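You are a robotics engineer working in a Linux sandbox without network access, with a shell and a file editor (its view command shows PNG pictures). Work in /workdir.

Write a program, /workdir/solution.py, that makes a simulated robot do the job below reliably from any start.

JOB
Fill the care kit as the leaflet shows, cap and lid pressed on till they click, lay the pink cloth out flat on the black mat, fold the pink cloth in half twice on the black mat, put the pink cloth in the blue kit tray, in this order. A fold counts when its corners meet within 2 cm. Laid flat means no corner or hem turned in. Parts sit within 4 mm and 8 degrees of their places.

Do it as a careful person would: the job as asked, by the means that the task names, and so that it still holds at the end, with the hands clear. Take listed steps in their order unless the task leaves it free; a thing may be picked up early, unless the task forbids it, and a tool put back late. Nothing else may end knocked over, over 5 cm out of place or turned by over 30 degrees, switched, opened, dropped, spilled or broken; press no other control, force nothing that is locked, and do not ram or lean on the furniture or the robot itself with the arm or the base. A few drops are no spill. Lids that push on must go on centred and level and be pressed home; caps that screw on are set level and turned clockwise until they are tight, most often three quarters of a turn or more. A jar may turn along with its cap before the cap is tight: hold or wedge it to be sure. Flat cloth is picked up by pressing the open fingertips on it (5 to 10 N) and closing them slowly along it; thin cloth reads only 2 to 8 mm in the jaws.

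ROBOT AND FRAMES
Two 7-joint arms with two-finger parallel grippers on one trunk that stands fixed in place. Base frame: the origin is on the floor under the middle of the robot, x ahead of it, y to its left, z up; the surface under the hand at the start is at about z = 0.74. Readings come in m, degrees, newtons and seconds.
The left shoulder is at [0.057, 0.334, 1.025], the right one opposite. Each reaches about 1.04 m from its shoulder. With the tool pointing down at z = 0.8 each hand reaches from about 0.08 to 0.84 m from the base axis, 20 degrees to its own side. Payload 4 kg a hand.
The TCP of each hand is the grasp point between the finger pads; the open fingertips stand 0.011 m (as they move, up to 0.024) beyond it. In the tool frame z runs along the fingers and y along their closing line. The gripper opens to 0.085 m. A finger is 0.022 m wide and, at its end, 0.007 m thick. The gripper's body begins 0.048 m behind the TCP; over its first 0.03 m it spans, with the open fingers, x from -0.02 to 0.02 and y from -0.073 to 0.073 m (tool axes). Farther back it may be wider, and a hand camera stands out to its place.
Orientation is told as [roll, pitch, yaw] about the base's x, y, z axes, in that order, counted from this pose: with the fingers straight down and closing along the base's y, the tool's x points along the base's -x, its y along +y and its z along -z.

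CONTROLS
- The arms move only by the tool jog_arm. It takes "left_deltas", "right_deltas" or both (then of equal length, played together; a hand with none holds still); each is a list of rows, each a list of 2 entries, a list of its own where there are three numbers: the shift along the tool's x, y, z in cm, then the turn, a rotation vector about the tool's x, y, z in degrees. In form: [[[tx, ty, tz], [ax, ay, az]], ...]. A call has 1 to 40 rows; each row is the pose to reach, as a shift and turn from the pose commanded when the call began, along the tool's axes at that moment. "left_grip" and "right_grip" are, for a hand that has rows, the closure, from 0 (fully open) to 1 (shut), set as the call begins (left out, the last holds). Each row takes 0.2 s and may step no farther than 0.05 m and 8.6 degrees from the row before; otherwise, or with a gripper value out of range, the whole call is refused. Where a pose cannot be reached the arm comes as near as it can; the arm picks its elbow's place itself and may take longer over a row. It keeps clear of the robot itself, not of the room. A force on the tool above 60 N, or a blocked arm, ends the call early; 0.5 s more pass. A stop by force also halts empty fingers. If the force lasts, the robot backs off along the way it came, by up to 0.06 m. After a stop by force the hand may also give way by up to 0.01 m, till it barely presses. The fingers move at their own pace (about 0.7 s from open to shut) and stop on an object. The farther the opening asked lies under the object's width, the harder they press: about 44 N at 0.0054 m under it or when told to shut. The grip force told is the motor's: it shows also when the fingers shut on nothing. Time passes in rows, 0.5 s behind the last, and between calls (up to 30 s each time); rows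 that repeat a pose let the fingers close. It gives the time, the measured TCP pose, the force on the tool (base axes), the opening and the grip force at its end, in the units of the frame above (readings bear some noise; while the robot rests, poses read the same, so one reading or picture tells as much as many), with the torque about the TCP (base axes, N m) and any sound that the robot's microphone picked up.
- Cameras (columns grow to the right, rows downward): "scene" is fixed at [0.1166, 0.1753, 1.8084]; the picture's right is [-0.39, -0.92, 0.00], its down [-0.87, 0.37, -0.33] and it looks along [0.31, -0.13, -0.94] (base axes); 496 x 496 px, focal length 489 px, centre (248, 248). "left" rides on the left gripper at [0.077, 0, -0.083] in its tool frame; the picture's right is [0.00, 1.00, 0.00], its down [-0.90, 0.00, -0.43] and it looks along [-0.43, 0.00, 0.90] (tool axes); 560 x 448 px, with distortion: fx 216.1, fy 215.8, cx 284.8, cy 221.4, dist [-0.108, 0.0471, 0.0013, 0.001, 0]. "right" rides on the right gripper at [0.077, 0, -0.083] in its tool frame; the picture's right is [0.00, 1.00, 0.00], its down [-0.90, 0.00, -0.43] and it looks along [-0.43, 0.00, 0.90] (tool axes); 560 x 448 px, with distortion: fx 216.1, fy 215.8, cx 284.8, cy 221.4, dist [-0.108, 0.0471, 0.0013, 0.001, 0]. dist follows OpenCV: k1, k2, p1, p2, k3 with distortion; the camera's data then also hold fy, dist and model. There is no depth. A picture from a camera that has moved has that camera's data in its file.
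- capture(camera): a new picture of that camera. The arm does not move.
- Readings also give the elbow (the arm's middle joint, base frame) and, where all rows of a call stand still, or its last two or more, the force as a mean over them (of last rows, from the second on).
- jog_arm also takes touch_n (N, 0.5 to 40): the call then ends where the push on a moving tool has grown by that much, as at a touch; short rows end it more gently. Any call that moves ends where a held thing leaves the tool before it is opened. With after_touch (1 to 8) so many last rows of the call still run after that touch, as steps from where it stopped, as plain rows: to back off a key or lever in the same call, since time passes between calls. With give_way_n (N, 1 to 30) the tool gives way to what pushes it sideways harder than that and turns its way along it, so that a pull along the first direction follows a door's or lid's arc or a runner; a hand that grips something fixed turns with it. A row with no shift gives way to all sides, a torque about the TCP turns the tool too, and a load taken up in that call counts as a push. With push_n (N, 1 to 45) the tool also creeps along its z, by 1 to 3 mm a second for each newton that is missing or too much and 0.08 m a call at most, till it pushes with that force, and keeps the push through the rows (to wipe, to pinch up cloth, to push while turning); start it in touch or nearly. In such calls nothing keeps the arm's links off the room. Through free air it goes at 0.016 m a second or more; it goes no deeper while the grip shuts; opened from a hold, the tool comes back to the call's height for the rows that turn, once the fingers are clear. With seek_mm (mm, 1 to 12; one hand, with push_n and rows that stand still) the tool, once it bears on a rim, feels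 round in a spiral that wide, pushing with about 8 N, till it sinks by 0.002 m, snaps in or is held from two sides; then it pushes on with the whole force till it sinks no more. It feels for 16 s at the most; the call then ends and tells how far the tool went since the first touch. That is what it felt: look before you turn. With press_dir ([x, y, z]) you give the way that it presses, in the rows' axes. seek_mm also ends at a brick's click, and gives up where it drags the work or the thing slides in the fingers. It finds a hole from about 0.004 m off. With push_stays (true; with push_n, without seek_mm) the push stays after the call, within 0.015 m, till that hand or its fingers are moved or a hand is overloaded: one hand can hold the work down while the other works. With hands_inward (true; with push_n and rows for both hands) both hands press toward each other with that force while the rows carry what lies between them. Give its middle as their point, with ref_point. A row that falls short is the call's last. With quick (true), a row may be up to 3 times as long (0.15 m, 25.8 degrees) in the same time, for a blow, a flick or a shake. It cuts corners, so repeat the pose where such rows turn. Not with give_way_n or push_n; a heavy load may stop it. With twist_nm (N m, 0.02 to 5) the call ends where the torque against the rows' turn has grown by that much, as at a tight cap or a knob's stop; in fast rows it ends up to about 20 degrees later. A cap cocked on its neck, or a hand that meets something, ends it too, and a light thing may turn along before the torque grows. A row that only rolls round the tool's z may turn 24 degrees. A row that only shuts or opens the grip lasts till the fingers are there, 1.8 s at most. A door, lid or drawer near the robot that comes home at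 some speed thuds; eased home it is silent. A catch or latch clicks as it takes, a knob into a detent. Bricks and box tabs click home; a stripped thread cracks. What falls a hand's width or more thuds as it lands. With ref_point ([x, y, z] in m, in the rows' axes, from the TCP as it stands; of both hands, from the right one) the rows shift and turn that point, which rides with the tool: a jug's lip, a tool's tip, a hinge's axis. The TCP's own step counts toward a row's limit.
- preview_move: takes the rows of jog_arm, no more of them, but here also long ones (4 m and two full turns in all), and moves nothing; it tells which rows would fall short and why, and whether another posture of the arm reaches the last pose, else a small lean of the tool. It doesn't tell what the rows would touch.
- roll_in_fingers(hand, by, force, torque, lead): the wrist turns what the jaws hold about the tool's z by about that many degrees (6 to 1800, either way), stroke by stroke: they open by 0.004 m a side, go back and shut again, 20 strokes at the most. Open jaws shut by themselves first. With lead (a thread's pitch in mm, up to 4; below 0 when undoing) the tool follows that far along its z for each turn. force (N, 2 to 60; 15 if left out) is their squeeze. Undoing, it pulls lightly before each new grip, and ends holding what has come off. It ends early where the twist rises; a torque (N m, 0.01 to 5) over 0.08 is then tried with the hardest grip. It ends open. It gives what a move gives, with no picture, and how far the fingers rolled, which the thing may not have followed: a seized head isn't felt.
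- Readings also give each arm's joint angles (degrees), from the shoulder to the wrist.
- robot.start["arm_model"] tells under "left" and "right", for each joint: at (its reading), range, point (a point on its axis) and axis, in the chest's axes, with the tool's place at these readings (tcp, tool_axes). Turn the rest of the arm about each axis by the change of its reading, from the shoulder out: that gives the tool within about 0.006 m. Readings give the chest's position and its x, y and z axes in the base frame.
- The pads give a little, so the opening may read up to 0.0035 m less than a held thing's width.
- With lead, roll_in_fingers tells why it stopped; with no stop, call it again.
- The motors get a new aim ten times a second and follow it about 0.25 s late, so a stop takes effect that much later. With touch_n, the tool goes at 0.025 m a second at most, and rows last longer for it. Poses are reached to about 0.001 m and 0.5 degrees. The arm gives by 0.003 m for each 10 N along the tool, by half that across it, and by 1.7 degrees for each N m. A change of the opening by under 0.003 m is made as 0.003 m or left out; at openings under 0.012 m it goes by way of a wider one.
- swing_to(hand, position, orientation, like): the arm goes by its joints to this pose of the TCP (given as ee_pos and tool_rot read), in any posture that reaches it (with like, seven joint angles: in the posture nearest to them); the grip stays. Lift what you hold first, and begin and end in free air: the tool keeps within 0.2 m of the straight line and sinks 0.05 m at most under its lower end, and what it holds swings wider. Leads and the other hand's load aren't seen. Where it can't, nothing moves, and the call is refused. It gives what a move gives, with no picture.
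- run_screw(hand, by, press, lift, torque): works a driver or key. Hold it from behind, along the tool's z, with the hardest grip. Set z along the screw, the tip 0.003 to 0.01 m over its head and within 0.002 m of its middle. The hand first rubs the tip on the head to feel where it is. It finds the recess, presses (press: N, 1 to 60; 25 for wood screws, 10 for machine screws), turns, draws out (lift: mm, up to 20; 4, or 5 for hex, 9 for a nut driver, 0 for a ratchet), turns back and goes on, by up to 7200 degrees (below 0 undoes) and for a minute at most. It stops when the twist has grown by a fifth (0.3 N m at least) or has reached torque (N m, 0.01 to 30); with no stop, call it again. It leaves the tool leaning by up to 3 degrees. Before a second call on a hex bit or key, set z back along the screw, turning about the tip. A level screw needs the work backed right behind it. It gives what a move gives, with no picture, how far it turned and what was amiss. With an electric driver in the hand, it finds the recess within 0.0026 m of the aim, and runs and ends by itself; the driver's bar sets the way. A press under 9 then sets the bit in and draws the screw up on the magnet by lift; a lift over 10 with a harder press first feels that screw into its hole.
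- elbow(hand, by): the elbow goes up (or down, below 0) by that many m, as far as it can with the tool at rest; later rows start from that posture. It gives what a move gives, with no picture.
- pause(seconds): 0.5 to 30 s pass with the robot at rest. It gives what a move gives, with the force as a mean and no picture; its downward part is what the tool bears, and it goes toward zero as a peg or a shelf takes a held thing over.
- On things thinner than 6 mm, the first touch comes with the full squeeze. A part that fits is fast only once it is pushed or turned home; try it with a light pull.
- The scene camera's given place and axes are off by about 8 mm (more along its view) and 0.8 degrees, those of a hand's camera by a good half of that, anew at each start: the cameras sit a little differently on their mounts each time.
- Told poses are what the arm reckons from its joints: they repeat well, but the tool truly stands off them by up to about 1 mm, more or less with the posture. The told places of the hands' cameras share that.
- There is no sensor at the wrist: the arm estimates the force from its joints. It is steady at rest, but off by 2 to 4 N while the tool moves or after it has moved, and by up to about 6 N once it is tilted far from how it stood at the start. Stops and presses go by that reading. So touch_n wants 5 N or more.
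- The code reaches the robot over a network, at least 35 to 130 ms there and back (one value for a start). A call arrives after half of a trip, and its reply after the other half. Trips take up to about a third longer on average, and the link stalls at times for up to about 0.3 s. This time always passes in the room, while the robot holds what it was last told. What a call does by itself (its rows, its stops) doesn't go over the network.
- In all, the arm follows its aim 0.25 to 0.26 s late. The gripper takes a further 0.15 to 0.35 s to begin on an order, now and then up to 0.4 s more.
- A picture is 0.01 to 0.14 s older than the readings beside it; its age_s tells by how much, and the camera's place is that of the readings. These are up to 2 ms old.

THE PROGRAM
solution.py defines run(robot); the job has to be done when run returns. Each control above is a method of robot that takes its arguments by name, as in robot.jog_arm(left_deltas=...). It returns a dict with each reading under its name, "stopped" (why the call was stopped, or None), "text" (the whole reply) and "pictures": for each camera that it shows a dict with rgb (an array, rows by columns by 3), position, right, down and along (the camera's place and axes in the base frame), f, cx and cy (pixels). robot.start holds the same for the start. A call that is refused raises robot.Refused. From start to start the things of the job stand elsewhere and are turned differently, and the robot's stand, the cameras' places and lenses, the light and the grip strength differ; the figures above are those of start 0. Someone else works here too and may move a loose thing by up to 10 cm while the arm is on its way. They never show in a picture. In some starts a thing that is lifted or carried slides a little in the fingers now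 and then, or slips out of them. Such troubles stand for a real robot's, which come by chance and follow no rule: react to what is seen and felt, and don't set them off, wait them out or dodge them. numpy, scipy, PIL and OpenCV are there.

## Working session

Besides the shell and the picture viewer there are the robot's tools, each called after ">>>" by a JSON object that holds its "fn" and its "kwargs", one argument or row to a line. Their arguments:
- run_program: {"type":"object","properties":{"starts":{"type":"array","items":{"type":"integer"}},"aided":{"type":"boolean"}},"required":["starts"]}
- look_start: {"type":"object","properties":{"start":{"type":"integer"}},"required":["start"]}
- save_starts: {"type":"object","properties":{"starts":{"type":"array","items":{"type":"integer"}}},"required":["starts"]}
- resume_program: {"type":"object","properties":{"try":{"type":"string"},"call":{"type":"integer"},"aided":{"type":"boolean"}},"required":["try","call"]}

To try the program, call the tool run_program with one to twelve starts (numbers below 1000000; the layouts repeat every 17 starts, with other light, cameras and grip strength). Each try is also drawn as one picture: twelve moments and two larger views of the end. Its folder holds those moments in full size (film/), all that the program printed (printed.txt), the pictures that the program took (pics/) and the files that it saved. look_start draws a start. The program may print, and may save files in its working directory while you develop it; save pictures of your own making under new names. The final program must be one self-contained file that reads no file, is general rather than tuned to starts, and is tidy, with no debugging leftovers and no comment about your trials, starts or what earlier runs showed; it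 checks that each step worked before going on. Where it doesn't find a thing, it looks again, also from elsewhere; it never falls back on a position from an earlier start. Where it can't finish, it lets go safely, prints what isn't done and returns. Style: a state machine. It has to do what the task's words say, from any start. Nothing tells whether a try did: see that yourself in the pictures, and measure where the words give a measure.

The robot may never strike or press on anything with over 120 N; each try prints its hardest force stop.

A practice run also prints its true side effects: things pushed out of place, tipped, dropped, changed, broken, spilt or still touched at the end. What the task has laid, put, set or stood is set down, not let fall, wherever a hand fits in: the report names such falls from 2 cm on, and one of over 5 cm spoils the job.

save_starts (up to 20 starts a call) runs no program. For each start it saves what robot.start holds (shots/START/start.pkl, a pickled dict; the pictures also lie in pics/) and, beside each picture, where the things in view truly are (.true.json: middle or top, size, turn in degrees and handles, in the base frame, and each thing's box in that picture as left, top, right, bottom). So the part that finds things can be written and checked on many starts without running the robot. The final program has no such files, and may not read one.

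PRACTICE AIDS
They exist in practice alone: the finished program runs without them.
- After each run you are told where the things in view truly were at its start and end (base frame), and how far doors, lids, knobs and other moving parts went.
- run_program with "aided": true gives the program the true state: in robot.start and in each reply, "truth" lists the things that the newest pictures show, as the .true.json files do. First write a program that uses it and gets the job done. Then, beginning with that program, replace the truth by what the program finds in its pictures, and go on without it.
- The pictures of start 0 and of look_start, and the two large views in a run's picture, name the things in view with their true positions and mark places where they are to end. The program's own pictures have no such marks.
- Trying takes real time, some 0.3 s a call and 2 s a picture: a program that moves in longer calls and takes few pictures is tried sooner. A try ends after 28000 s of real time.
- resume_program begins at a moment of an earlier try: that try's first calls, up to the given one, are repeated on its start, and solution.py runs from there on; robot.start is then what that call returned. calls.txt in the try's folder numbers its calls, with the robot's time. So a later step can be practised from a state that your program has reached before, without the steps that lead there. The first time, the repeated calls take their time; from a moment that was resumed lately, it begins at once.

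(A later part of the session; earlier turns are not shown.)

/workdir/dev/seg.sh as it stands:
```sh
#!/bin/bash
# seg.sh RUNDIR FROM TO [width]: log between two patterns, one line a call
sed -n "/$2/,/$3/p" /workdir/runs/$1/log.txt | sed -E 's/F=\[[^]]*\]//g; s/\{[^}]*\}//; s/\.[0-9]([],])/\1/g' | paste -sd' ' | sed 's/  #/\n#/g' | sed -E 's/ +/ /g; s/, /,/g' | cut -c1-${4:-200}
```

```bash
cd /workdir; grep -n "= Grip" dev/src_ctx16a/6*.py; sed -n '/def stow/,/def check_stowed/p' dev/src_ctx16a/61*.py; sed -n '/def inspect/,/---- laying/p' dev/src_ctx16a/61*.py | tail -14; head -5 runs/094_start121/calls.txt | cut -c1-300; dev/seg.sh 094_start121 "STATE stow" "STORY" 170 | head -50; dev/seg.sh 092_start104 "STATE stow" "STATE check" 170 | head -30
```

```text
dev/src_ctx16a/60_clothmoves.py:12:RIDGE = Grip(0.047, 0.0235, 0.0, 0.0)  # astride a line to fold along
dev/src_ctx16a/60_clothmoves.py:13:HEM = Grip(0.044, 0.003, 0.5, 0.5)
dev/src_ctx16a/60_clothmoves.py:14:FOLD = Grip(0.036, 0.014, 1.5, 0.5)  # turns a folded edge up against the inner finger, which pins the layers
    def stow(self):
        """Draws the folded cloth by its last fold over the tray's rim, so that its layers never hang free."""
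        self.count('put the cloth in the tray', 6)
        self.hands.move(left=REST['left'])
        self.kit.find_tray()
        near_right, far_right, *_ = self.shape.corners()
        tray, along = self.kit.tray, unit(far_right - near_right)
        inward = np.cross(UP, along)
        fold = self.shape.hem(-inward, (near_right + far_right) / 2)
        entered = self.room.in_tray(fold, 0.02)
        hold = self.best_hold('right', fold, inward, FOLD) or Hold(tips_at(at(fold, TABLE), bearing(along)), inward, FOLD)
        holds = {'right': replace(hold, level=TABLE + 0.001 + 0.003 * entered)}
        heading = hold.pose.heading + wrap(tray.turn - bearing(along))
        if not self.approach(holds) or not self.gather(self.land(holds)):
            self.let_go('right')
            return self.check_stowed
        way = [at(self.hands.pose['right'].tip - inward * 0.005, TABLE + 0.03)] + [
            tray.world(COMPARTMENT + [0, y, z]) for y, z in ((0.144, 0.075), (-0.006, 0.075), (-0.041, 0.04), (-0.066, 0.011))]
        self.hands.move(right=[tips_at(point, heading) for point in way[:1] + way[1 + 2 * entered:]], step=0.015)
        self.let_go('right')
        return self.check_stowed

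    def check_stowed(self):
        else:
            self.stalled += 1
        if shape.is_flat(0.011 if self.tries.get('turn the cloth over', 0) < 2 or self.stalled < 3 else 0.02):
            self.steps_done = int(on_mat)
            return self.square_up if on_mat else self.centre
        if self.stalled >= 7:
            return self.turn_over
        if shape.area < 0.052:
            return self.draw_out
        if self.stalled in (2, 5) and shape.lack < 0.05:
            return self.iron
        return self.centre if self.stalled in (3, 6) else self.smooth

    # ---- laying it flat
1 8.4 s swing_to
2 13.7 s swing_to
3 14.4 s jog_arm
4 16.7 s jog_arm
5 16.7 s capture
STATE stow t=358.7 wall=1435 
#165 t=361.1 l [499,350,1049] [0,20,-179] w=85.3/0.2 cloth [[-73,4,2],[-71,5,2],[-72,2,3],[-72,4,1]] 0.25 corners ('sides',[138,143,150,150],'diag',[208,203]) 
#166 t=363.7 r [416,-109,1092] [-0,11,-179] w=29.5/0.1 cloth [[-73,4,2],[-71,5,2],[-72,2,3],[-72,4,1]] 0.25 
#167 capture right align ([474,-111],-0.82,[],0.81) 
#168 t=366.6 r [483,88,832] [0,-0,-177] w=35.6/0.1 cloth [[-73,4,2],[-71,5,2],[-72,2,3],[-72,4,1]] 0.25 
#169 capture right lies_in True 
#170 t=368.5 r [484,88,783] [0,0,-177] w=35.6/0.0 cloth [[-73,4,2],[-71,5,2],[-72,2,3],[-72,4,1]] 0.25 
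#171 t=369.6 r [483,88,768] [0,0,-177] w=35.6/0.2 cloth [[-73,4,2],[-71,5,2],[-72,2,3],[-72,4,1]] 0.26 
#172 t=370.8 r [483,93,769] [0,0,-177] w=26.7/0.1 cloth [[-73,4,2],[-71,5,2],[-72,2,3],[-72,4,1]] 0.26 
#173 t=371.9 r [483,97,769] [0,0,-177] w=17.6/0.0 cloth [[-73,4,2],[-71,5,2],[-72,2,3],[-72,4,1]] 0.26 
#174 t=373.6 r [483,101,769] [0,0,-177] w=11.2/0.1 cloth [[-72,4,2],[-71,5,2],[-72,2,3],[-72,4,1]] 0.26 
#175 t=374.7 r [482,104,769] [0,0,-177] w=0.0/19.3 cloth [[-72,4,2],[-71,5,2],[-72,2,3],[-72,4,1]] 0.26 pinch_flap None 
#176 t=376.2 r [482,104,769] [0,0,-177] w=30.0/0.0 cloth [[-72,4,2],[-70,5,2],[-72,3,3],[-72,4,1]] 0.25 
#177 t=377.2 r [482,104,769] [0,0,-177] w=30.0/0.0 cloth [[-72,4,2],[-70,5,2],[-72,3,3],[-72,4,1]] 0.25 
#178 t=378.7 r [483,105,824] [0,0,-177] w=30.0/0.0 cloth [[-72,4,2],[-70,5,2],[-72,3,3],[-72,4,1]] 0.26 
#179 t=382.7 r [400,-400,1050] [-0,20,-159] w=30.0/0.0 cloth [[-72,4,2],[-70,5,2],[-72,3,3],[-72,4,1]] 0.26 STATE check_stowed t=382.7 wall=1496 
#180 t=386.0 l [457,-62,1067] [0,8,179] w=85.3/0.0 cloth [[-72,4,2],[-70,5,2],[-72,3,3],[-72,4,1]] 0.26 
#181 capture left NOTE 23 open 0.26 NOTE all3 NOTE [2,1][0,0][0,-1] cloth_shape (0.02,[([-66,-146],90,1.1),([59,-134],128,5.6),([77,1],90,0.5),([-71,1],90,0.4)]) STATE st
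#182 t=389.5 l [499,350,1049] [0,20,-179] w=85.3/0.0 cloth [[-72,4,2],[-70,5,2],[-72,3,3],[-72,4,1]] 0.26 corners ('sides',[139,134,148,148],'diag',[207,196]) 
#183 t=392.0 r [416,-110,1092] [0,11,-179] w=30.0/0.1 cloth [[-72,4,2],[-70,5,2],[-72,3,3],[-72,4,1]] 0.26 
#184 capture right align ([474,-109],0,[],0.89) 
#185 t=395.0 r [484,91,832] [-0,-0,-174] w=36.0/0.0 cloth [[-72,4,2],[-70,5,2],[-72,3,3],[-72,4,1]] 0.26 
#186 capture right lies_in True 
#187 t=396.9 r [485,91,783] [-0,-0,-174] w=36.0/0.1 cloth [[-72,4,2],[-70,5,2],[-72,3,3],[-72,4,1]] 0.26 
#188 t=398.0 r [485,90,766] [-0,-0,-174] w=36.0/0.1 cloth [[-72,4,2],[-70,5,2],[-72,2,3],[-72,4,1]] 0.26 
#189 t=399.1 r [484,95,766] [-0,-0,-174] w=26.7/0.3 cloth [[-72,4,2],[-70,5,2],[-72,2,3],[-72,4,1]] 0.26 
#190 t=400.3 r [484,99,767] [-0,-0,-174] w=18.1/0.1 cloth [[-73,4,2],[-70,5,2],[-72,2,3],[-72,4,1]] 0.26 
#191 t=401.4 r [483,103,768] [-0,-0,-174] w=10.8/1.9 cloth [[-73,4,2],[-71,5,2],[-72,2,3],[-72,4,1]] 0.25 
#192 t=403.1 r [483,106,767] [-0,0,-174] w=1.3/5.4 cloth [[-73,4,2],[-71,5,2],[-72,2,3],[-72,4,1]] 0.25 pinch_flap None 
#193 t=405.4 r [521,19,840] [-0,0,-179] w=0.0/0.0 stopped in row 10 (right hand): the held thing left the tool; the commanded pose is now the measured one cloth [[-57,-90
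#194 t=406.9 l [499,350,1049] [0,20,-179] w=40.0/0.1 r [521,19,840] [-0,0,-179] w=40.0/0.0 cloth [[-57,-90,2],[-55,-88,2],[-56,-96,3],[-56,-90,1]] 0.26 
#195 t=407.9 l [499,350,1049] [0,20,-179] w=40.0/0.1 cloth [[-57,-90,2],[-55,-88,2],[-56,-96,3],[-56,-90,1]] 0.26 
#196 t=409.0 r [521,19,899] [-0,0,-179] w=40.0/0.0 cloth [[-57,-90,2],[-55,-88,2],[-56,-96,3],[-56,-90,1]] 0.26 
#197 t=414.4 r [400,-400,1050] [0,19,-159] w=40.0/0.0 cloth [[-57,-90,2],[-55,-88,2],[-56,-96,3],[-56,-90,1]] 0.26 
#198 t=418.3 l [500,350,1049] [-0,19,-180] w=40.0/0.0 cloth [[-57,-90,2],[-55,-88,2],[-56,-96,3],[-56,-90,1]] 0.26 STATE inspect t=418.3 wall=1570 
#199 t=420.6 l [416,229,1066] [0,8,-179] w=85.3/0.1 cloth [[-57,-90,2],[-55,-88,2],[-56,-96,3],[-56,-90,1]] 0.26 
#200 capture left NOTE 24 open 0.26 NOTE all8 NOTE [2,2][1,0][1,-6] cloth_shape (0.0214,[([-13,-233],90,1.1),([106,-200],121,4.0),([86,-51],89,0.1),([-57,-89],92,0.6)]) i
#201 t=422.9 l [500,350,1050] [0,20,179] w=85.3/0.1 cloth [[-57,-90,2],[-55,-88,2],[-56,-96,3],[-56,-90,1]] 0.26 corners ('sides',[141,150,150,148],'diag',[207,210]) 
#202 t=425.6 r [416,-109,1093] [0,12,179] w=40.0/0.2 cloth [[-57,-90,2],[-55,-88,2],[-56,-96,3],[-56,-90,1]] 0.26 
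#203 capture right align ([473,-110],-0.23,[],0.74) Not done: there is no room for the fingers at the fold STORY 32 D 75 S 89 S 89 S 95 S 96 S 95 I 97 Q 98 P2.0/2.0 J2.0/
STATE stow t=295.7 wall=1222 
#140 t=298.0 l [500,350,1049] [0,20,180] w=84.7/0.0 cloth [[-77,3,1],[-75,4,2],[-75,1,3],[-75,-2,1]] 0.27 
#141 t=300.8 r [416,-109,1091] [0,11,179] w=30.3/0.1 cloth [[-77,3,1],[-75,4,2],[-75,1,3],[-75,-2,1]] 0.27 
#142 capture right align ([475,-110],-0.39,[],0.94) corners ('sides',[150,145,153,155],'diag',[222,204]) 
#143 t=303.8 r [475,87,832] [-0,-0,-175] w=36.3/0.0 cloth [[-77,3,1],[-75,4,2],[-75,1,3],[-75,-2,1]] 0.27 
#144 capture right lies_in True 
#145 t=305.2 r [475,87,779] [-1,-0,-175] w=36.3/0.1 cloth [[-77,3,1],[-75,4,2],[-75,0,3],[-75,-2,1]] 0.27 
#146 t=306.8 r [475,89,764] [-2,-0,-175] w=37.4/0.8 cloth [[-77,3,2],[-75,4,2],[-76,-1,3],[-75,-2,1]] 0.27 
#147 t=308.1 r [475,92,764] [-2,0,-175] w=31.1/0.8 cloth [[-77,3,2],[-75,4,2],[-76,-1,3],[-75,-2,1]] 0.27 
#148 t=309.3 r [475,94,765] [-1,0,-175] w=24.4/0.3 cloth [[-77,3,2],[-75,4,2],[-76,-1,3],[-75,-2,1]] 0.27 
#149 t=310.6 r [475,97,766] [-1,0,-175] w=16.3/0.1 cloth [[-77,3,2],[-75,4,2],[-76,-1,3],[-75,-2,1]] 0.27 
#150 t=311.9 r [475,99,766] [-1,0,-175] w=11.5/0.6 cloth [[-77,3,2],[-75,4,2],[-76,-1,3],[-75,-2,1]] 0.27 
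#151 t=313.6 r [474,104,766] [-2,0,-175] w=0.0/2.0 cloth [[-77,3,2],[-75,4,2],[-76,-3,4],[-75,-2,1]] 0.27 
#152 t=314.6 r [473,102,767] [-1,0,-175] w=0.0/0.1 cloth [[-77,3,2],[-75,4,2],[-76,-3,4],[-75,-2,1]] 0.27 gather [('right',[5,0,0],0,0.0)] 
#153 t=316.2 r [473,102,767] [-1,0,-175] w=30.0/0.2 cloth [[-77,3,2],[-75,4,2],[-76,-2,4],[-75,-2,1]] 0.27 
#154 t=317.2 r [473,103,767] [-1,0,-175] w=30.0/0.0 cloth [[-77,3,2],[-75,4,2],[-76,-2,3],[-75,-2,1]] 0.27 
#155 t=318.8 r [474,102,822] [-1,0,-175] w=30.0/0.0 cloth [[-77,3,2],[-75,4,2],[-76,-2,4],[-75,-2,1]] 0.27 
#156 t=322.8 r [399,-399,1050] [-0,20,-160] w=30.0/0.0 cloth [[-77,3,2],[-75,4,2],[-76,-2,4],[-75,-2,1]] 0.27 STATE check_stowed t=322.8 wall=1349 STATE stow t=326.0 wall
#159 t=329.7 l [500,350,1049] [0,20,-179] w=85.1/0.0 cloth [[-77,3,2],[-75,4,2],[-76,-2,4],[-75,-2,1]] 0.27 
#160 t=332.4 r [417,-110,1093] [0,12,179] w=30.0/0.1 cloth [[-77,3,2],[-75,4,2],[-76,-2,4],[-75,-2,1]] 0.27 
#161 capture right align ([475,-109],-0.07,[],0.99) corners ('sides',[148,137,152,156],'diag',[222,197]) 
#162 t=335.4 r [475,87,832] [0,-0,-171] w=35.9/0.1 cloth [[-77,3,2],[-75,4,2],[-76,-2,4],[-75,-2,1]] 0.27 
#163 capture right lies_in True 
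#164 t=336.8 r [474,86,779] [-1,0,-171] w=35.9/0.1 cloth [[-77,3,2],[-75,4,2],[-76,-2,4],[-75,-2,1]] 0.27 
#165 t=338.4 r [475,88,764] [-1,0,-170] w=36.6/0.7 cloth [[-77,3,2],[-75,4,2],[-76,-2,4],[-75,-2,1]] 0.27 
#166 t=339.7 r [474,91,765] [-1,0,-171] w=30.3/0.9 cloth [[-77,3,2],[-75,4,2],[-76,-2,4],[-75,-2,1]] 0.27 
#167 t=341.0 r [474,94,765] [-1,0,-170] w=24.8/0.8 cloth [[-77,3,2],[-75,4,2],[-76,-2,4],[-75,-2,1]] 0.27 
#168 t=342.3 r [474,96,766] [-2,0,-171] w=18.1/0.1 cloth [[-77,3,2],[-75,4,2],[-76,-2,4],[-75,-2,1]] 0.27 
#169 t=343.6 r [473,99,766] [-1,0,-170] w=11.5/0.1 cloth [[-77,3,2],[-75,4,2],[-76,-2,4],[-75,-2,1]] 0.27 
#170 t=344.8 r [473,103,766] [-1,0,-171] w=1.9/0.8 cloth [[-77,3,2],[-75,3,3],[-76,-3,4],[-75,-2,1]] 0.27 
```

```bash
cd /workdir && cat src/00_head.py | head -70; sed -n '/^def clearance/,/^def [a-z]*(/p' src/30_kitsee.py; grep -n "COMPARTMENT\|TRAY_HALF" src/*.py | head; sed -n '/^class Machine/,/^class KitJob/p' src/50_job.py
```

```text
"""Fills the care kit, then lays the pink cloth flat, folds it twice and puts it in the tray.

The job is a state machine (class Job). Every state looks before it acts and looks again
afterwards; what it sees decides which state comes next. Lengths are in m, angles in degrees.
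"""
import itertools
import math
from contextlib import suppress
from dataclasses import dataclass, replace
from functools import cached_property
from typing import NamedTuple

import cv2
import numpy as np
from scipy.ndimage import distance_transform_edt, gaussian_filter1d, map_coordinates
from scipy.optimize import least_squares
from scipy.spatial.transform import Rotation

TABLE = 0.74
UP = np.array([0.0, 0.0, 1.0])
SHOULDER = {'left': np.array([0.06, 0.33, 1.025]), 'right': np.array([0.06, -0.33, 1.025])}
CAMERA_ON_TOOL = np.array([0.077, 0.0, -0.083])
FULL_OPENING = 0.085


# ---------------------------------------------------------------------------- geometry

def norm(v):
    return np.linalg.norm(v, axis=-1)


def unit(v):
    return v / norm(v)[..., None]


def bearing(v):
    return math.degrees(math.atan2(v[1], v[0]))


def towards(angle):
    return np.array([math.cos(math.radians(angle)), math.sin(math.radians(angle)), 0.0])


def wrap(angle):
    return (angle + 180) % 360 - 180


def at(point, z):
    return np.array([point[0], point[1], z], float)


def spin(angle):
    c, s, _ = towards(angle)
    return np.array([[c, -s, 0], [s, c, 0], [0, 0, 1]])


def ring(count):
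    """Level unit vectors all the way round."""
    return np.array([towards(360 * k / count) for k in range(count)])


def grid(half, step):
    """Level offsets that cover a square, row by row."""
    ticks = np.arange(-half, half + step / 2, step)
    return np.stack(np.meshgrid(ticks, ticks, [0.0], indexing='ij'), -1).reshape(-1, 3)


def square(values):
    """Values that belong to a grid, as an image."""
    return values.reshape(2 * (math.isqrt(len(values)),) + values.shape[1:])
def clearance(points, tray, standing):
    """How far the points stay from the tray and from the standing parts, a list of (part, foot)."""
    local = tray.local(points)
    beside = (np.abs(local[:, :2]) - TRAY_HALF).max(1)
    above = points[:, 2] - np.where(local[:, 0] > -0.056, TRAY_RIM, BLOCK_TOP)
    gaps = [np.maximum(beside, above * 8).min()]
    for part, foot in standing:
        offset = points - foot
        widest = np.maximum.accumulate(part.radii[::-1])[::-1]
        beside = norm(offset[:, :2]) - np.interp(offset[:, 2], part.heights, widest)
        gaps.append(np.maximum(beside, offset[:, 2] - part.height).min())
    return min(gaps)


def unseen_share(points, tray, views):
    """The share of the points where something unknown may stand: no view has seen the table or the tray
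    through them. Toward the table's near edge the views see the floor instead, so those do not count."""
    free = [(view.colour_at(points, 'table') + view.colour_at(points, 'tray') > 0.4) & view.shows(points)
            for view in views]
    return 1 - (np.any(free, 0) | (points[:, 0] < tray.origin[0])).mean()


def holding_pose(part, foot, heading, pitch):
    """The hand's pose when it holds the part that stands at foot."""
    lean = math.radians(abs(pitch))
    tips = foot + UP * (part.hold + 0.011 * math.sin(lean))
    pose = Pose(tips + UP * min(0.012, (part.height - tips[2] + foot[2]) / 2), heading, pitch)
    return pose.holding([0, 0, tip_length(part.width) - (pose.point - tips)[2] / math.cos(lean)], pose.point)


def best_pose(part, foot, pitch, spare, tray, standing, views=()):
    """(cost, pose): the hold at foot that leaves most room, with the fingers opened by spare."""
    body, ahead = np.vstack(hand_pieces(part.width + spare)), azimuth('right', foot)
    options = [(math.inf, None)]
    for heading in ahead + np.arange(-125, 126, 10):
        pose = holding_pose(part, foot, heading, pitch)
        if reachable('right', pose) and reachable('right', pose.shifted(UP * 0.12)):
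            points = pose.point + body @ pose.axes.T
            room = clearance(points, tray, standing)
            cost = 3 * ramp(room, 0.012, 0) + 3000 * max(0.001 - room, 0) + abs(heading - ahead) / 300
            options.append((cost + (10 * unseen_share(points, tray, views) if views else 0), pose))
    return min(options, key=lambda option: option[0])
src/30_kitsee.py:8:TRAY_HALF = np.array([0.1475, 0.1])
src/30_kitsee.py:9:COMPARTMENT = np.array([0.0475, 0.0, 0.0])  # its middle, in the tray's frame
src/30_kitsee.py:33:    places = [Place(at(middle, TABLE) - COMPARTMENT[0] * towards(a), wrap(a)) for a in turn + np.arange(4) * 90]
src/30_kitsee.py:144:    beside = (np.abs(local[:, :2]) - TRAY_HALF).max(1)
src/40_cloth.py:39:        free = (cells[:, 0] < mat.origin[0] + 0.13) | (np.abs(kit.tray.local(cells)[:, :2]) < TRAY_HALF + 0.015).all(1)
src/40_cloth.py:56:        return (np.abs(self.kit.tray.local(points) - COMPARTMENT)[..., :2] < 0.097 - margin).all(-1)
src/50_job.py:117:        feet = feet[(np.abs(self.tray.local(feet)[:, :2]) > TRAY_HALF + 0.005).any(1)]
src/61_clothjob.py:269:            tray.world(COMPARTMENT + [0, y, z]) for y, z in ((0.144, 0.075), (-0.006, 0.075), (-0.041, 0.04), (-0.066, 0.011))]
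src/61_clothjob.py:275:        shape = self.look_at_cloth(TABLE + 0.008, self.mat.local(self.kit.tray.world(COMPARTMENT + [0, 0.05, 0]))[:2])
class Machine:
    """Each state is a method that does one step and returns the next state, or None at the end."""

    def __init__(self, hands):
        self.hands = hands
        self.tries = {}

    def run(self):
        state = self.begin
        while state:
            try:
                state = state()
            except (Interrupted, self.hands.robot.Refused) as reason:
                print('Interrupted:', reason)
                self.count('recover', 12)
                state = self.recover

    def count(self, what, most):
        """Counts a try at something and gives up when there have been too many."""
        self.tries[what] = self.tries.get(what, 0) + 1
        if self.tries[what] > most:
            raise GiveUp(f'it took too many tries to {what}')
        return self.tries[what]

    def look_from(self, hand, pose, opening=None):
        now = self.hands.pose[hand]
        self.hands.move(**{hand: [now.at_least(min(pose.point[2], OVER_PARTS + 0.03)), pose]}, opening=opening)
        return self.hands.look(hand)


KIT_ORDER = ('tin', 'blower', 'mist', 'lid', 'cap', 'brush', 'swab', 'dropper')  # the leaflet's steps
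CLOSURES = {'lid': ('tin', 0.024), 'cap': ('mist', 0.066)}  # what it closes, and how high it sits on that
FINGER_ROOM = 0.016


class Held(NamedTuple):
    name: str
    pose: Pose  # the hand's, where it took the part
    hanging: float  # how far the part's foot hangs under the grasp point


class KitJob(Machine):
```

```bash
cd /workdir; wc -l src/*.py; cat src/60_clothmoves.py
```

```text
   91 src/00_head.py
  195 src/10_hands.py
  161 src/20_view.py
  182 src/30_kitsee.py
  256 src/40_cloth.py
  273 src/50_job.py
  275 src/60_clothmoves.py
  300 src/61_clothjob.py
   14 src/90_run.py
 1747 total


@dataclass(frozen=True)
class Grip:
    """A way to pinch cloth: the open fingertips press on it and gather a ridge as they close."""
    opening: float
    outside: float  # how far beyond the given point the outer finger starts
    roll: float  # lowers the outer finger to the mat while the inner one stands on the cloth
    follow: float  # 0.5 keeps the inner finger in its place while they close, 0 their middle


RIDGE = Grip(0.047, 0.0235, 0.0, 0.0)  # astride a line to fold along
HEM = Grip(0.044, 0.003, 0.5, 0.5)
FLAP = Grip(0.036, 0.018, 0.0, 0.5)  # astride a fold that stands up
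ONE_LAYER = 0.00215  # a ridge of one layer reads less than this in the jaws


@dataclass(frozen=True, eq=False)
class Hold:
    """A pinch: the open hand's pose on the cloth, and the way from its outer finger to its inner one."""
    pose: Pose
    inward: np.ndarray
    grip: Grip
    cost: float = 0.0
    turn: float = 0.0  # what the hand has to turn by to line the held hem up
    level: float = TABLE  # the height of the fingertips when they bear on the cloth

    def closed_to(self, opening, z):
        """The pose for this opening, with the fingertips at height z."""
        pose, grip = self.pose, self.grip
        spot = pose.point + pose.axes[:, 2] * tip_length(grip.opening) + self.inward * (grip.opening - opening) * grip.follow
        roll = grip.roll * np.sign(self.inward @ towards(pose.heading + 90))
        return fingertips_on(at(spot, z), pose.heading, pose.pitch, roll, opening)


def astride(hand, point, inward, pitch, level=TABLE):
    """The hold that gathers a ridge from point on inward. The hand leans about the fingertips' edges at point."""
    ahead = azimuth(hand, point)
    heading = ahead + wrap(bearing(-inward) - ahead)
    middle = at(point + inward * 0.011 * towards(pitch)[0], TABLE)
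    return Hold(fingertips_on(middle, heading, pitch, 0, RIDGE.opening), towards(heading + 90), RIDGE, level=level)


def hands_apart(left, right):
    """Can both hands take these poses without meeting, or one of them being under the other arm?"""
    body = np.vstack(hand_pieces(HEM.opening))[::3]
    one, other = (pose.point + body @ pose.axes.T for pose in (left, right))
    return norm(one[:, None] - other).min() > 0.07 and all(
        norm(np.linspace(SHOULDER[hand], own.point, 20)[:, :2] - beside.point[:2]).min() > 0.14
        for hand, own, beside in (('left', left, right), ('right', right, left)))


class ClothMoves(Machine):
    """What the hands can do with cloth. The left hand does the looking and the dragging."""

    def __init__(self, hands):
        super().__init__(hands)
        self.mat = self.room = self.shape = None

    def look_at_cloth(self, z, *likely):
        """Looks at the likely spots (in the mat's frame), then from elsewhere till the cloth is all in view."""
        best = None
        for x, y in (*likely, (0, 0), (0.1, 0.12), (0.3, 0.1), (0, -0.3), (0.1, 0.3), (-0.15, 0)):
            beyond = max(0, x - 0.14)
            pose = lookout('left', self.mat.world([x - beyond, y, 0]), 0.42, pitch=8 + 120 * beyond)
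            view = self.look_from('left', pose, FULL_OPENING)
            shape, whole = cloth_shape(view, self.mat.world([x, y, 0]), self.room, z)
            if shape and (whole or best is None or shape.area > best.area):
                best = shape
            if whole:
                break
        if best is None:
            raise GiveUp('the cloth is nowhere to be seen')
        self.shape = best
        return best

    def hover(self, hand, pose, opening):
        """Brings the hand over the cloth, a hand's width short of pose."""
        now, above = self.hands.pose[hand], pose.shifted(UP * 0.02 - pose.axes[:, 2] * 0.05)
        high = above.at_least(OVER_PARTS + 0.04)
        self.hands.move(**{hand: [high if now.point[2] > OVER_PARTS else now, above]}, opening=opening)

    # ---- dragging

    def sliding_way(self, start, end):
        """Poses that take the left fingertips from start to end, or None."""
        points = np.linspace(at(start, TABLE), at(end, TABLE), 2 + int(norm(end - start) / 0.1))
        ahead, ways = azimuth('left', points.mean(0)), []
        for turn in (0, 45, -45, 90, -90):
            way = [self.room.touching('left', point, ahead + turn) for point in points]
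            if all(way):
                ways.append((max(norm(pose.angles[1:]) for pose in way) + abs(turn) / 5, way))
                if ways[-1][0] < 20:
                    break
        return min(ways, key=lambda option: option[0])[1] if ways else None

    def slide(self, way, run_up):
        """Draws the cloth's top layer along with the shut left fingertips, through the given poses.
        They skim over it along run_up before they land."""
        first = way[0].shifted(-run_up)
        self.hover('left', first, 0.0)
        self.hands.move(left=first.shifted(UP * 0.014), step=0.02)
        landing = [first.shifted(UP * 0.007), first.shifted(UP * 0.004), way[0].shifted(UP * 0.003)]
        self.hands.bear_down(self.hands.paths({'left': landing + [pose.shifted(-UP * 0.0012) for pose in way[:1] + way + way[-1:]]}, 0.01))
        self.hands.move(left=way[-1].shifted(UP * 0.04))

    # ---- pinching

    def holds_at(self, hand, point, inward, grip, slacks=(0,)):
        """The pinches that the hand can make at point, closing along inward or turned from it by one of the slacks."""
        for flip, slack in itertools.product((90, -90), slacks):
            closing = spin(slack) @ inward
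            spot = at(point + closing * (grip.opening / 2 - grip.outside - 0.011 * abs(towards(slack)[1])), TABLE)
            ahead = azimuth(hand, spot)
            heading = ahead + wrap(bearing(closing) + flip - ahead)
            pose = self.room.touching(hand, spot, heading, grip.opening, level=True, most=45)
            if pose:
                yield Hold(pose, closing, grip, abs(slack) / 15 + (pose.pitch / 30) ** 2 + abs(heading - ahead) / 200)

    def best_hold(self, hand, point, inward, grip):
        return min(self.holds_at(hand, point, inward, grip), key=lambda hold: hold.cost, default=None)

    def approach(self, holds):
        """Brings the hands over their holds. Tells whether the cloth still lies where it was seen."""
        for hand, hold in holds.items():
            self.hover(hand, hold.pose, hold.grip.opening)
        return self.shape.lies_in(self.hands.look(hand))

    def bear_down(self, holds, opening, depths, shut=False):
        self.hands.bear_down({hand: [hold.closed_to(opening, hold.level - depth) for depth in depths]
                              for hand, hold in holds.items()}, 0.0 if shut else opening)

    def land(self, holds):
        """Presses the hovering fingertips on the cloth. Returns the holds with the heights that they met it at."""
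        opening = max(hold.grip.opening for hold in holds.values())
        self.hands.move(**{hand: hold.closed_to(opening, TABLE + 0.016) for hand, hold in holds.items()})
        self.bear_down(holds, opening, (-0.009, -0.003, 0.002, 0.005, 0.005))
        return {hand: replace(hold, level=TABLE + (self.hands.measured(hand).point - hold.closed_to(opening, TABLE).point)[2])
                for hand, hold in holds.items()}

    def gather(self, holds):
        """Shuts the landed fingers step by step. Tells whether all hands hold cloth."""
        for opening in np.arange(0.012, max(map(self.hands.opening, holds)) - 0.002, 0.006)[::-1]:
            self.bear_down(holds, opening, [0.004])
        self.bear_down(holds, 0.004, [0.002] * 3, shut=True)
        self.bear_down(holds, 0.004, [-0.003] * 2, shut=True)
        return self.holding(*holds)

    def pinch_flap(self, hold, height):
        """Shuts the hovering right hand on a fold, with the fingertips at this height. Tells whether it holds it."""
        self.hands.move(right=hold.closed_to(FLAP.opening, TABLE + 0.02), step=0.012)
        for opening in (FLAP.opening, 0.027, 0.018, 0.012, 0.0):
            self.hands.bear_down({'right': [hold.closed_to(max(opening, 0.004), TABLE + height)] * 3}, opening)
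        return self.holding('right')

    def stand_on_lower_hem(self, hem, back):
        """Fingertips only draw the layer that they stand on. So the hovering right hand slides the upper of two layers
        back from their hem, then leans till the fingertips' outer edges stand on the lower one. Returns that hold."""
        def hem_now():
            points = hem + np.linspace(-0.016, 0.016, 11)[:, None] * np.cross(UP, back)
            return hem - back * (hem_shift(self.hands.look('right'), points, -back) or 0)

        hem = hem_now()
        edge = hem - back * 0.005
        hold = self.land({'right': astride('right', edge, back, 2)})['right']
        self.bear_down({'right': hold}, RIDGE.opening, [0.0005])
        for _ in range(6):  # the lower layer may slide along for a while
            if (edge - hem) @ back < 0.0025:
                edge = hem + back * 0.0037
                self.bear_down({'right': astride('right', edge, back, 2, hold.level)}, RIDGE.opening, [0.0005] * 3)
                hem = hem_now()
        leaning = [astride('right', edge, back, pitch, hold.level - 0.0012) for pitch in (2, -4, -10, -16, -22, -28, -28)]
        self.hands.bear_down({'right': [hold.closed_to(RIDGE.opening, hold.level - 0.004) for hold in leaning]})
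        return leaning[-1]

    def draw_taut(self, hold, back):
        """The right hand strokes its ridge's upper layer out to the hem again. Tells whether it then holds the ridge."""
        stroke = [(11, 7), (22, 7), (22, 2), (22, -1), (22, -1), (17, -1), (11, -1), (6, -1), (6, -1), (6, 2), (6, 5), (1, 5), (1, 4)]
        for opening, steps in ((0.0135, [(0, 4)] * 3), (0.0135, stroke), (0.0, [(1, 4)] * 4)):  # mm back and up
            self.hands.bear_down({'right': [hold.closed_to(opening, hold.level + z / 1000).shifted(back * x / 1000)
                                            for x, z in steps]}, opening)
        if self.hands.opening('right') < ONE_LAYER:  # lifting the ridge's other end raises a lower layer that has sunk
            self.hands.move(left=self.hands.pose['left'].shifted(UP * 0.025), step=0.012)
            for opening in (0.026, 0.018, 0.0):
                self.hands.bear_down({'right': [hold.closed_to(opening, hold.level + 0.002)] * 4}, opening)
        return self.holding('right')

    def spread(self, holds):
        """Undoes a pinch: the fingertips stroke the ridge flat as they open."""
        for opening in (0.014, 0.026, 0.038):
            self.bear_down(holds, opening, [0.001])
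        self.let_go(*holds)

    def holding(self, *hands):
        return all(0.001 < self.hands.opening(hand) < 0.016 for hand in hands)

    def carry(self, stations, step):
        self.hands.move(**{hand: [station[hand] for station in stations] for hand in stations[0]}, step=step)

    def let_go(self, *hands, wipe=np.zeros(3)):
        """Opens the hands a little, strokes the cloth along wipe and lifts them off; the right one goes to rest."""
        poses = {hand: self.hands.pose[hand] for hand in hands}
        self.hands.play({hand: [pose] * 2 for hand, pose in poses.items()}, max(0.03, *map(self.hands.opening, hands)))
        for shift, step in ((wipe, 0.008), (wipe + UP * 0.055, 0.015)):
            self.hands.move(**{hand: pose.shifted(shift) for hand, pose in poses.items()}, step=step)
        if 'right' in hands:
            now = self.hands.pose['right']
            self.hands.move(right=[now.shifted([-0.03, -0.04, 0.09]), REST['right']])

    # ---- hanging it up and laying it down

    def raise_ridge(self, height):
        self.carry([{hand: fingertips_on(at(pose.tip, TABLE + height), pose.heading, pose.pitch, 0, 0)
                     for hand, pose in self.hands.pose.items()}], 0.012)

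    def leaves_cloth_at(self, point):
        """Does the right hand see a layer lying at point, under the ridge that it has raised?"""
        view, points = self.hands.look('right'), at(point, TABLE) + grid(0.004, 0.002)
        return pink_or_glaring(view.rgb[view.pixels(points)]).mean() > 0.6

    def trail(self, end, onward, run, wipe):
        """Lifts the ridge that both hands hold till the halves hang together, and lays them down behind it.

        On its way down the ridge travels onward by run, which unrolls corners that meet the mat the wrong way round.
        It comes to rest across that way, with its middle at end.
        """
        def station(middle, height, share=1.0):
            turn = share * wrap(2 * (bearing(poses['left'].tip - poses['right'].tip) - bearing(onward) - 90)) / -2
            return {hand: fingertips_on(at(middle + spin(turn) @ (pose.tip - start) * 0.995, TABLE + height),
                                        pose.heading + turn, pose.pitch, 0, 0) for hand, pose in poses.items()}

        poses = dict(self.hands.pose)
        start = (poses['left'].tip + poses['right'].tip) / 2
        self.carry([station(start, 0.165, 0), station(end - onward * run, 0.165)], 0.02)
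        self.carry([station(end - onward * run * left, height)
                    for left, height in ((0.93, 0.128), (0.74, 0.112), (0.45, 0.07), (0.115, 0.02), (0, 0.006))], 0.015)
        self.let_go(*poses, wipe=onward * wipe)

    def corner_holds(self, hand, tip, way):
        """The pinches near a tip, on the hem that leads (way) to the other hand."""
        sign = 1 if hand == 'left' else -1
        spots = [azimuth(hand, self.mat.world([x, 0.1 * sign, 0])) for x in (-0.2, 0.12)]
        point, along, stray = self.shape.edge(tip, way, 0.04)
        turn = wrap(-90 * sign - bearing(along))
        for hold in self.holds_at(hand, point, np.cross(UP, along) * way, HEM, (0, 15, -15)):
            if all(abs(hold.pose.heading + turn - spot) < 135 for spot in spots):
                yield replace(hold, turn=turn, cost=hold.cost + 6 * ramp(stray, 0.002, 0.008))

    def pair_holds(self, first, second):
        """Holds for the left hand at a tip and for the right at the next one counterclockwise, or None."""
        pairs = itertools.product(self.corner_holds('left', first, 1), self.corner_holds('right', second, -1))
        for left, right in sorted(pairs, key=lambda pair: pair[0].cost + pair[1].cost):
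            if first.point[1] > second.point[1] - 0.05 and hands_apart(left.pose, right.pose):
                return {'left': left, 'right': right}

    def shake_out(self, holds):
        """Lifts the cloth by a hem, pulls that taut and lays the cloth down away from the robot."""
        def station(middle, gap, share=1.0):
            across = towards(90 + (1 - share) * (bearing(left - right) - 90))
            return {hand: tips_at(middle + side * gap / 2 * across, holds[hand].pose.heading + share * holds[hand].turn)
                    for hand, side in (('left', 1), ('right', -1))}

        if not self.approach(holds) or not self.gather(self.land(holds)):
            return self.let_go(*holds)
        left, right = (self.hands.pose[hand].tip for hand in ('left', 'right'))
        gap, top = norm(left - right), self.mat.world([-0.1, -0.015, 0])
        self.carry([station(at((left + right) / 2 * (1 - share) + top * share, TABLE + z), gap, share)
                    for share, z in ((0, 0.04), (0.25, 0.15), (0.5, 0.23), (0.75, 0.3), (1, 0.32))], 0.035)
        self.hands.feel('left', self.hands.pose['left'].shifted(towards(90) * max(0.01, 0.29 - gap)), 5)
        if not self.holding(*holds):
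            raise Interrupted('the cloth slipped')
        gap = norm(self.hands.pose['left'].tip - self.hands.pose['right'].tip) - 0.008
        self.carry([station(self.mat.world([x, -0.015, z]), gap)
                    for x, z in ((-0.2, 0.31), (-0.2, 0.26), (-0.08, 0.13), (0.05, 0.03), (0.085, 0.005))], 0.025)
        self.let_go(*holds, wipe=towards(0) * 0.035)
```

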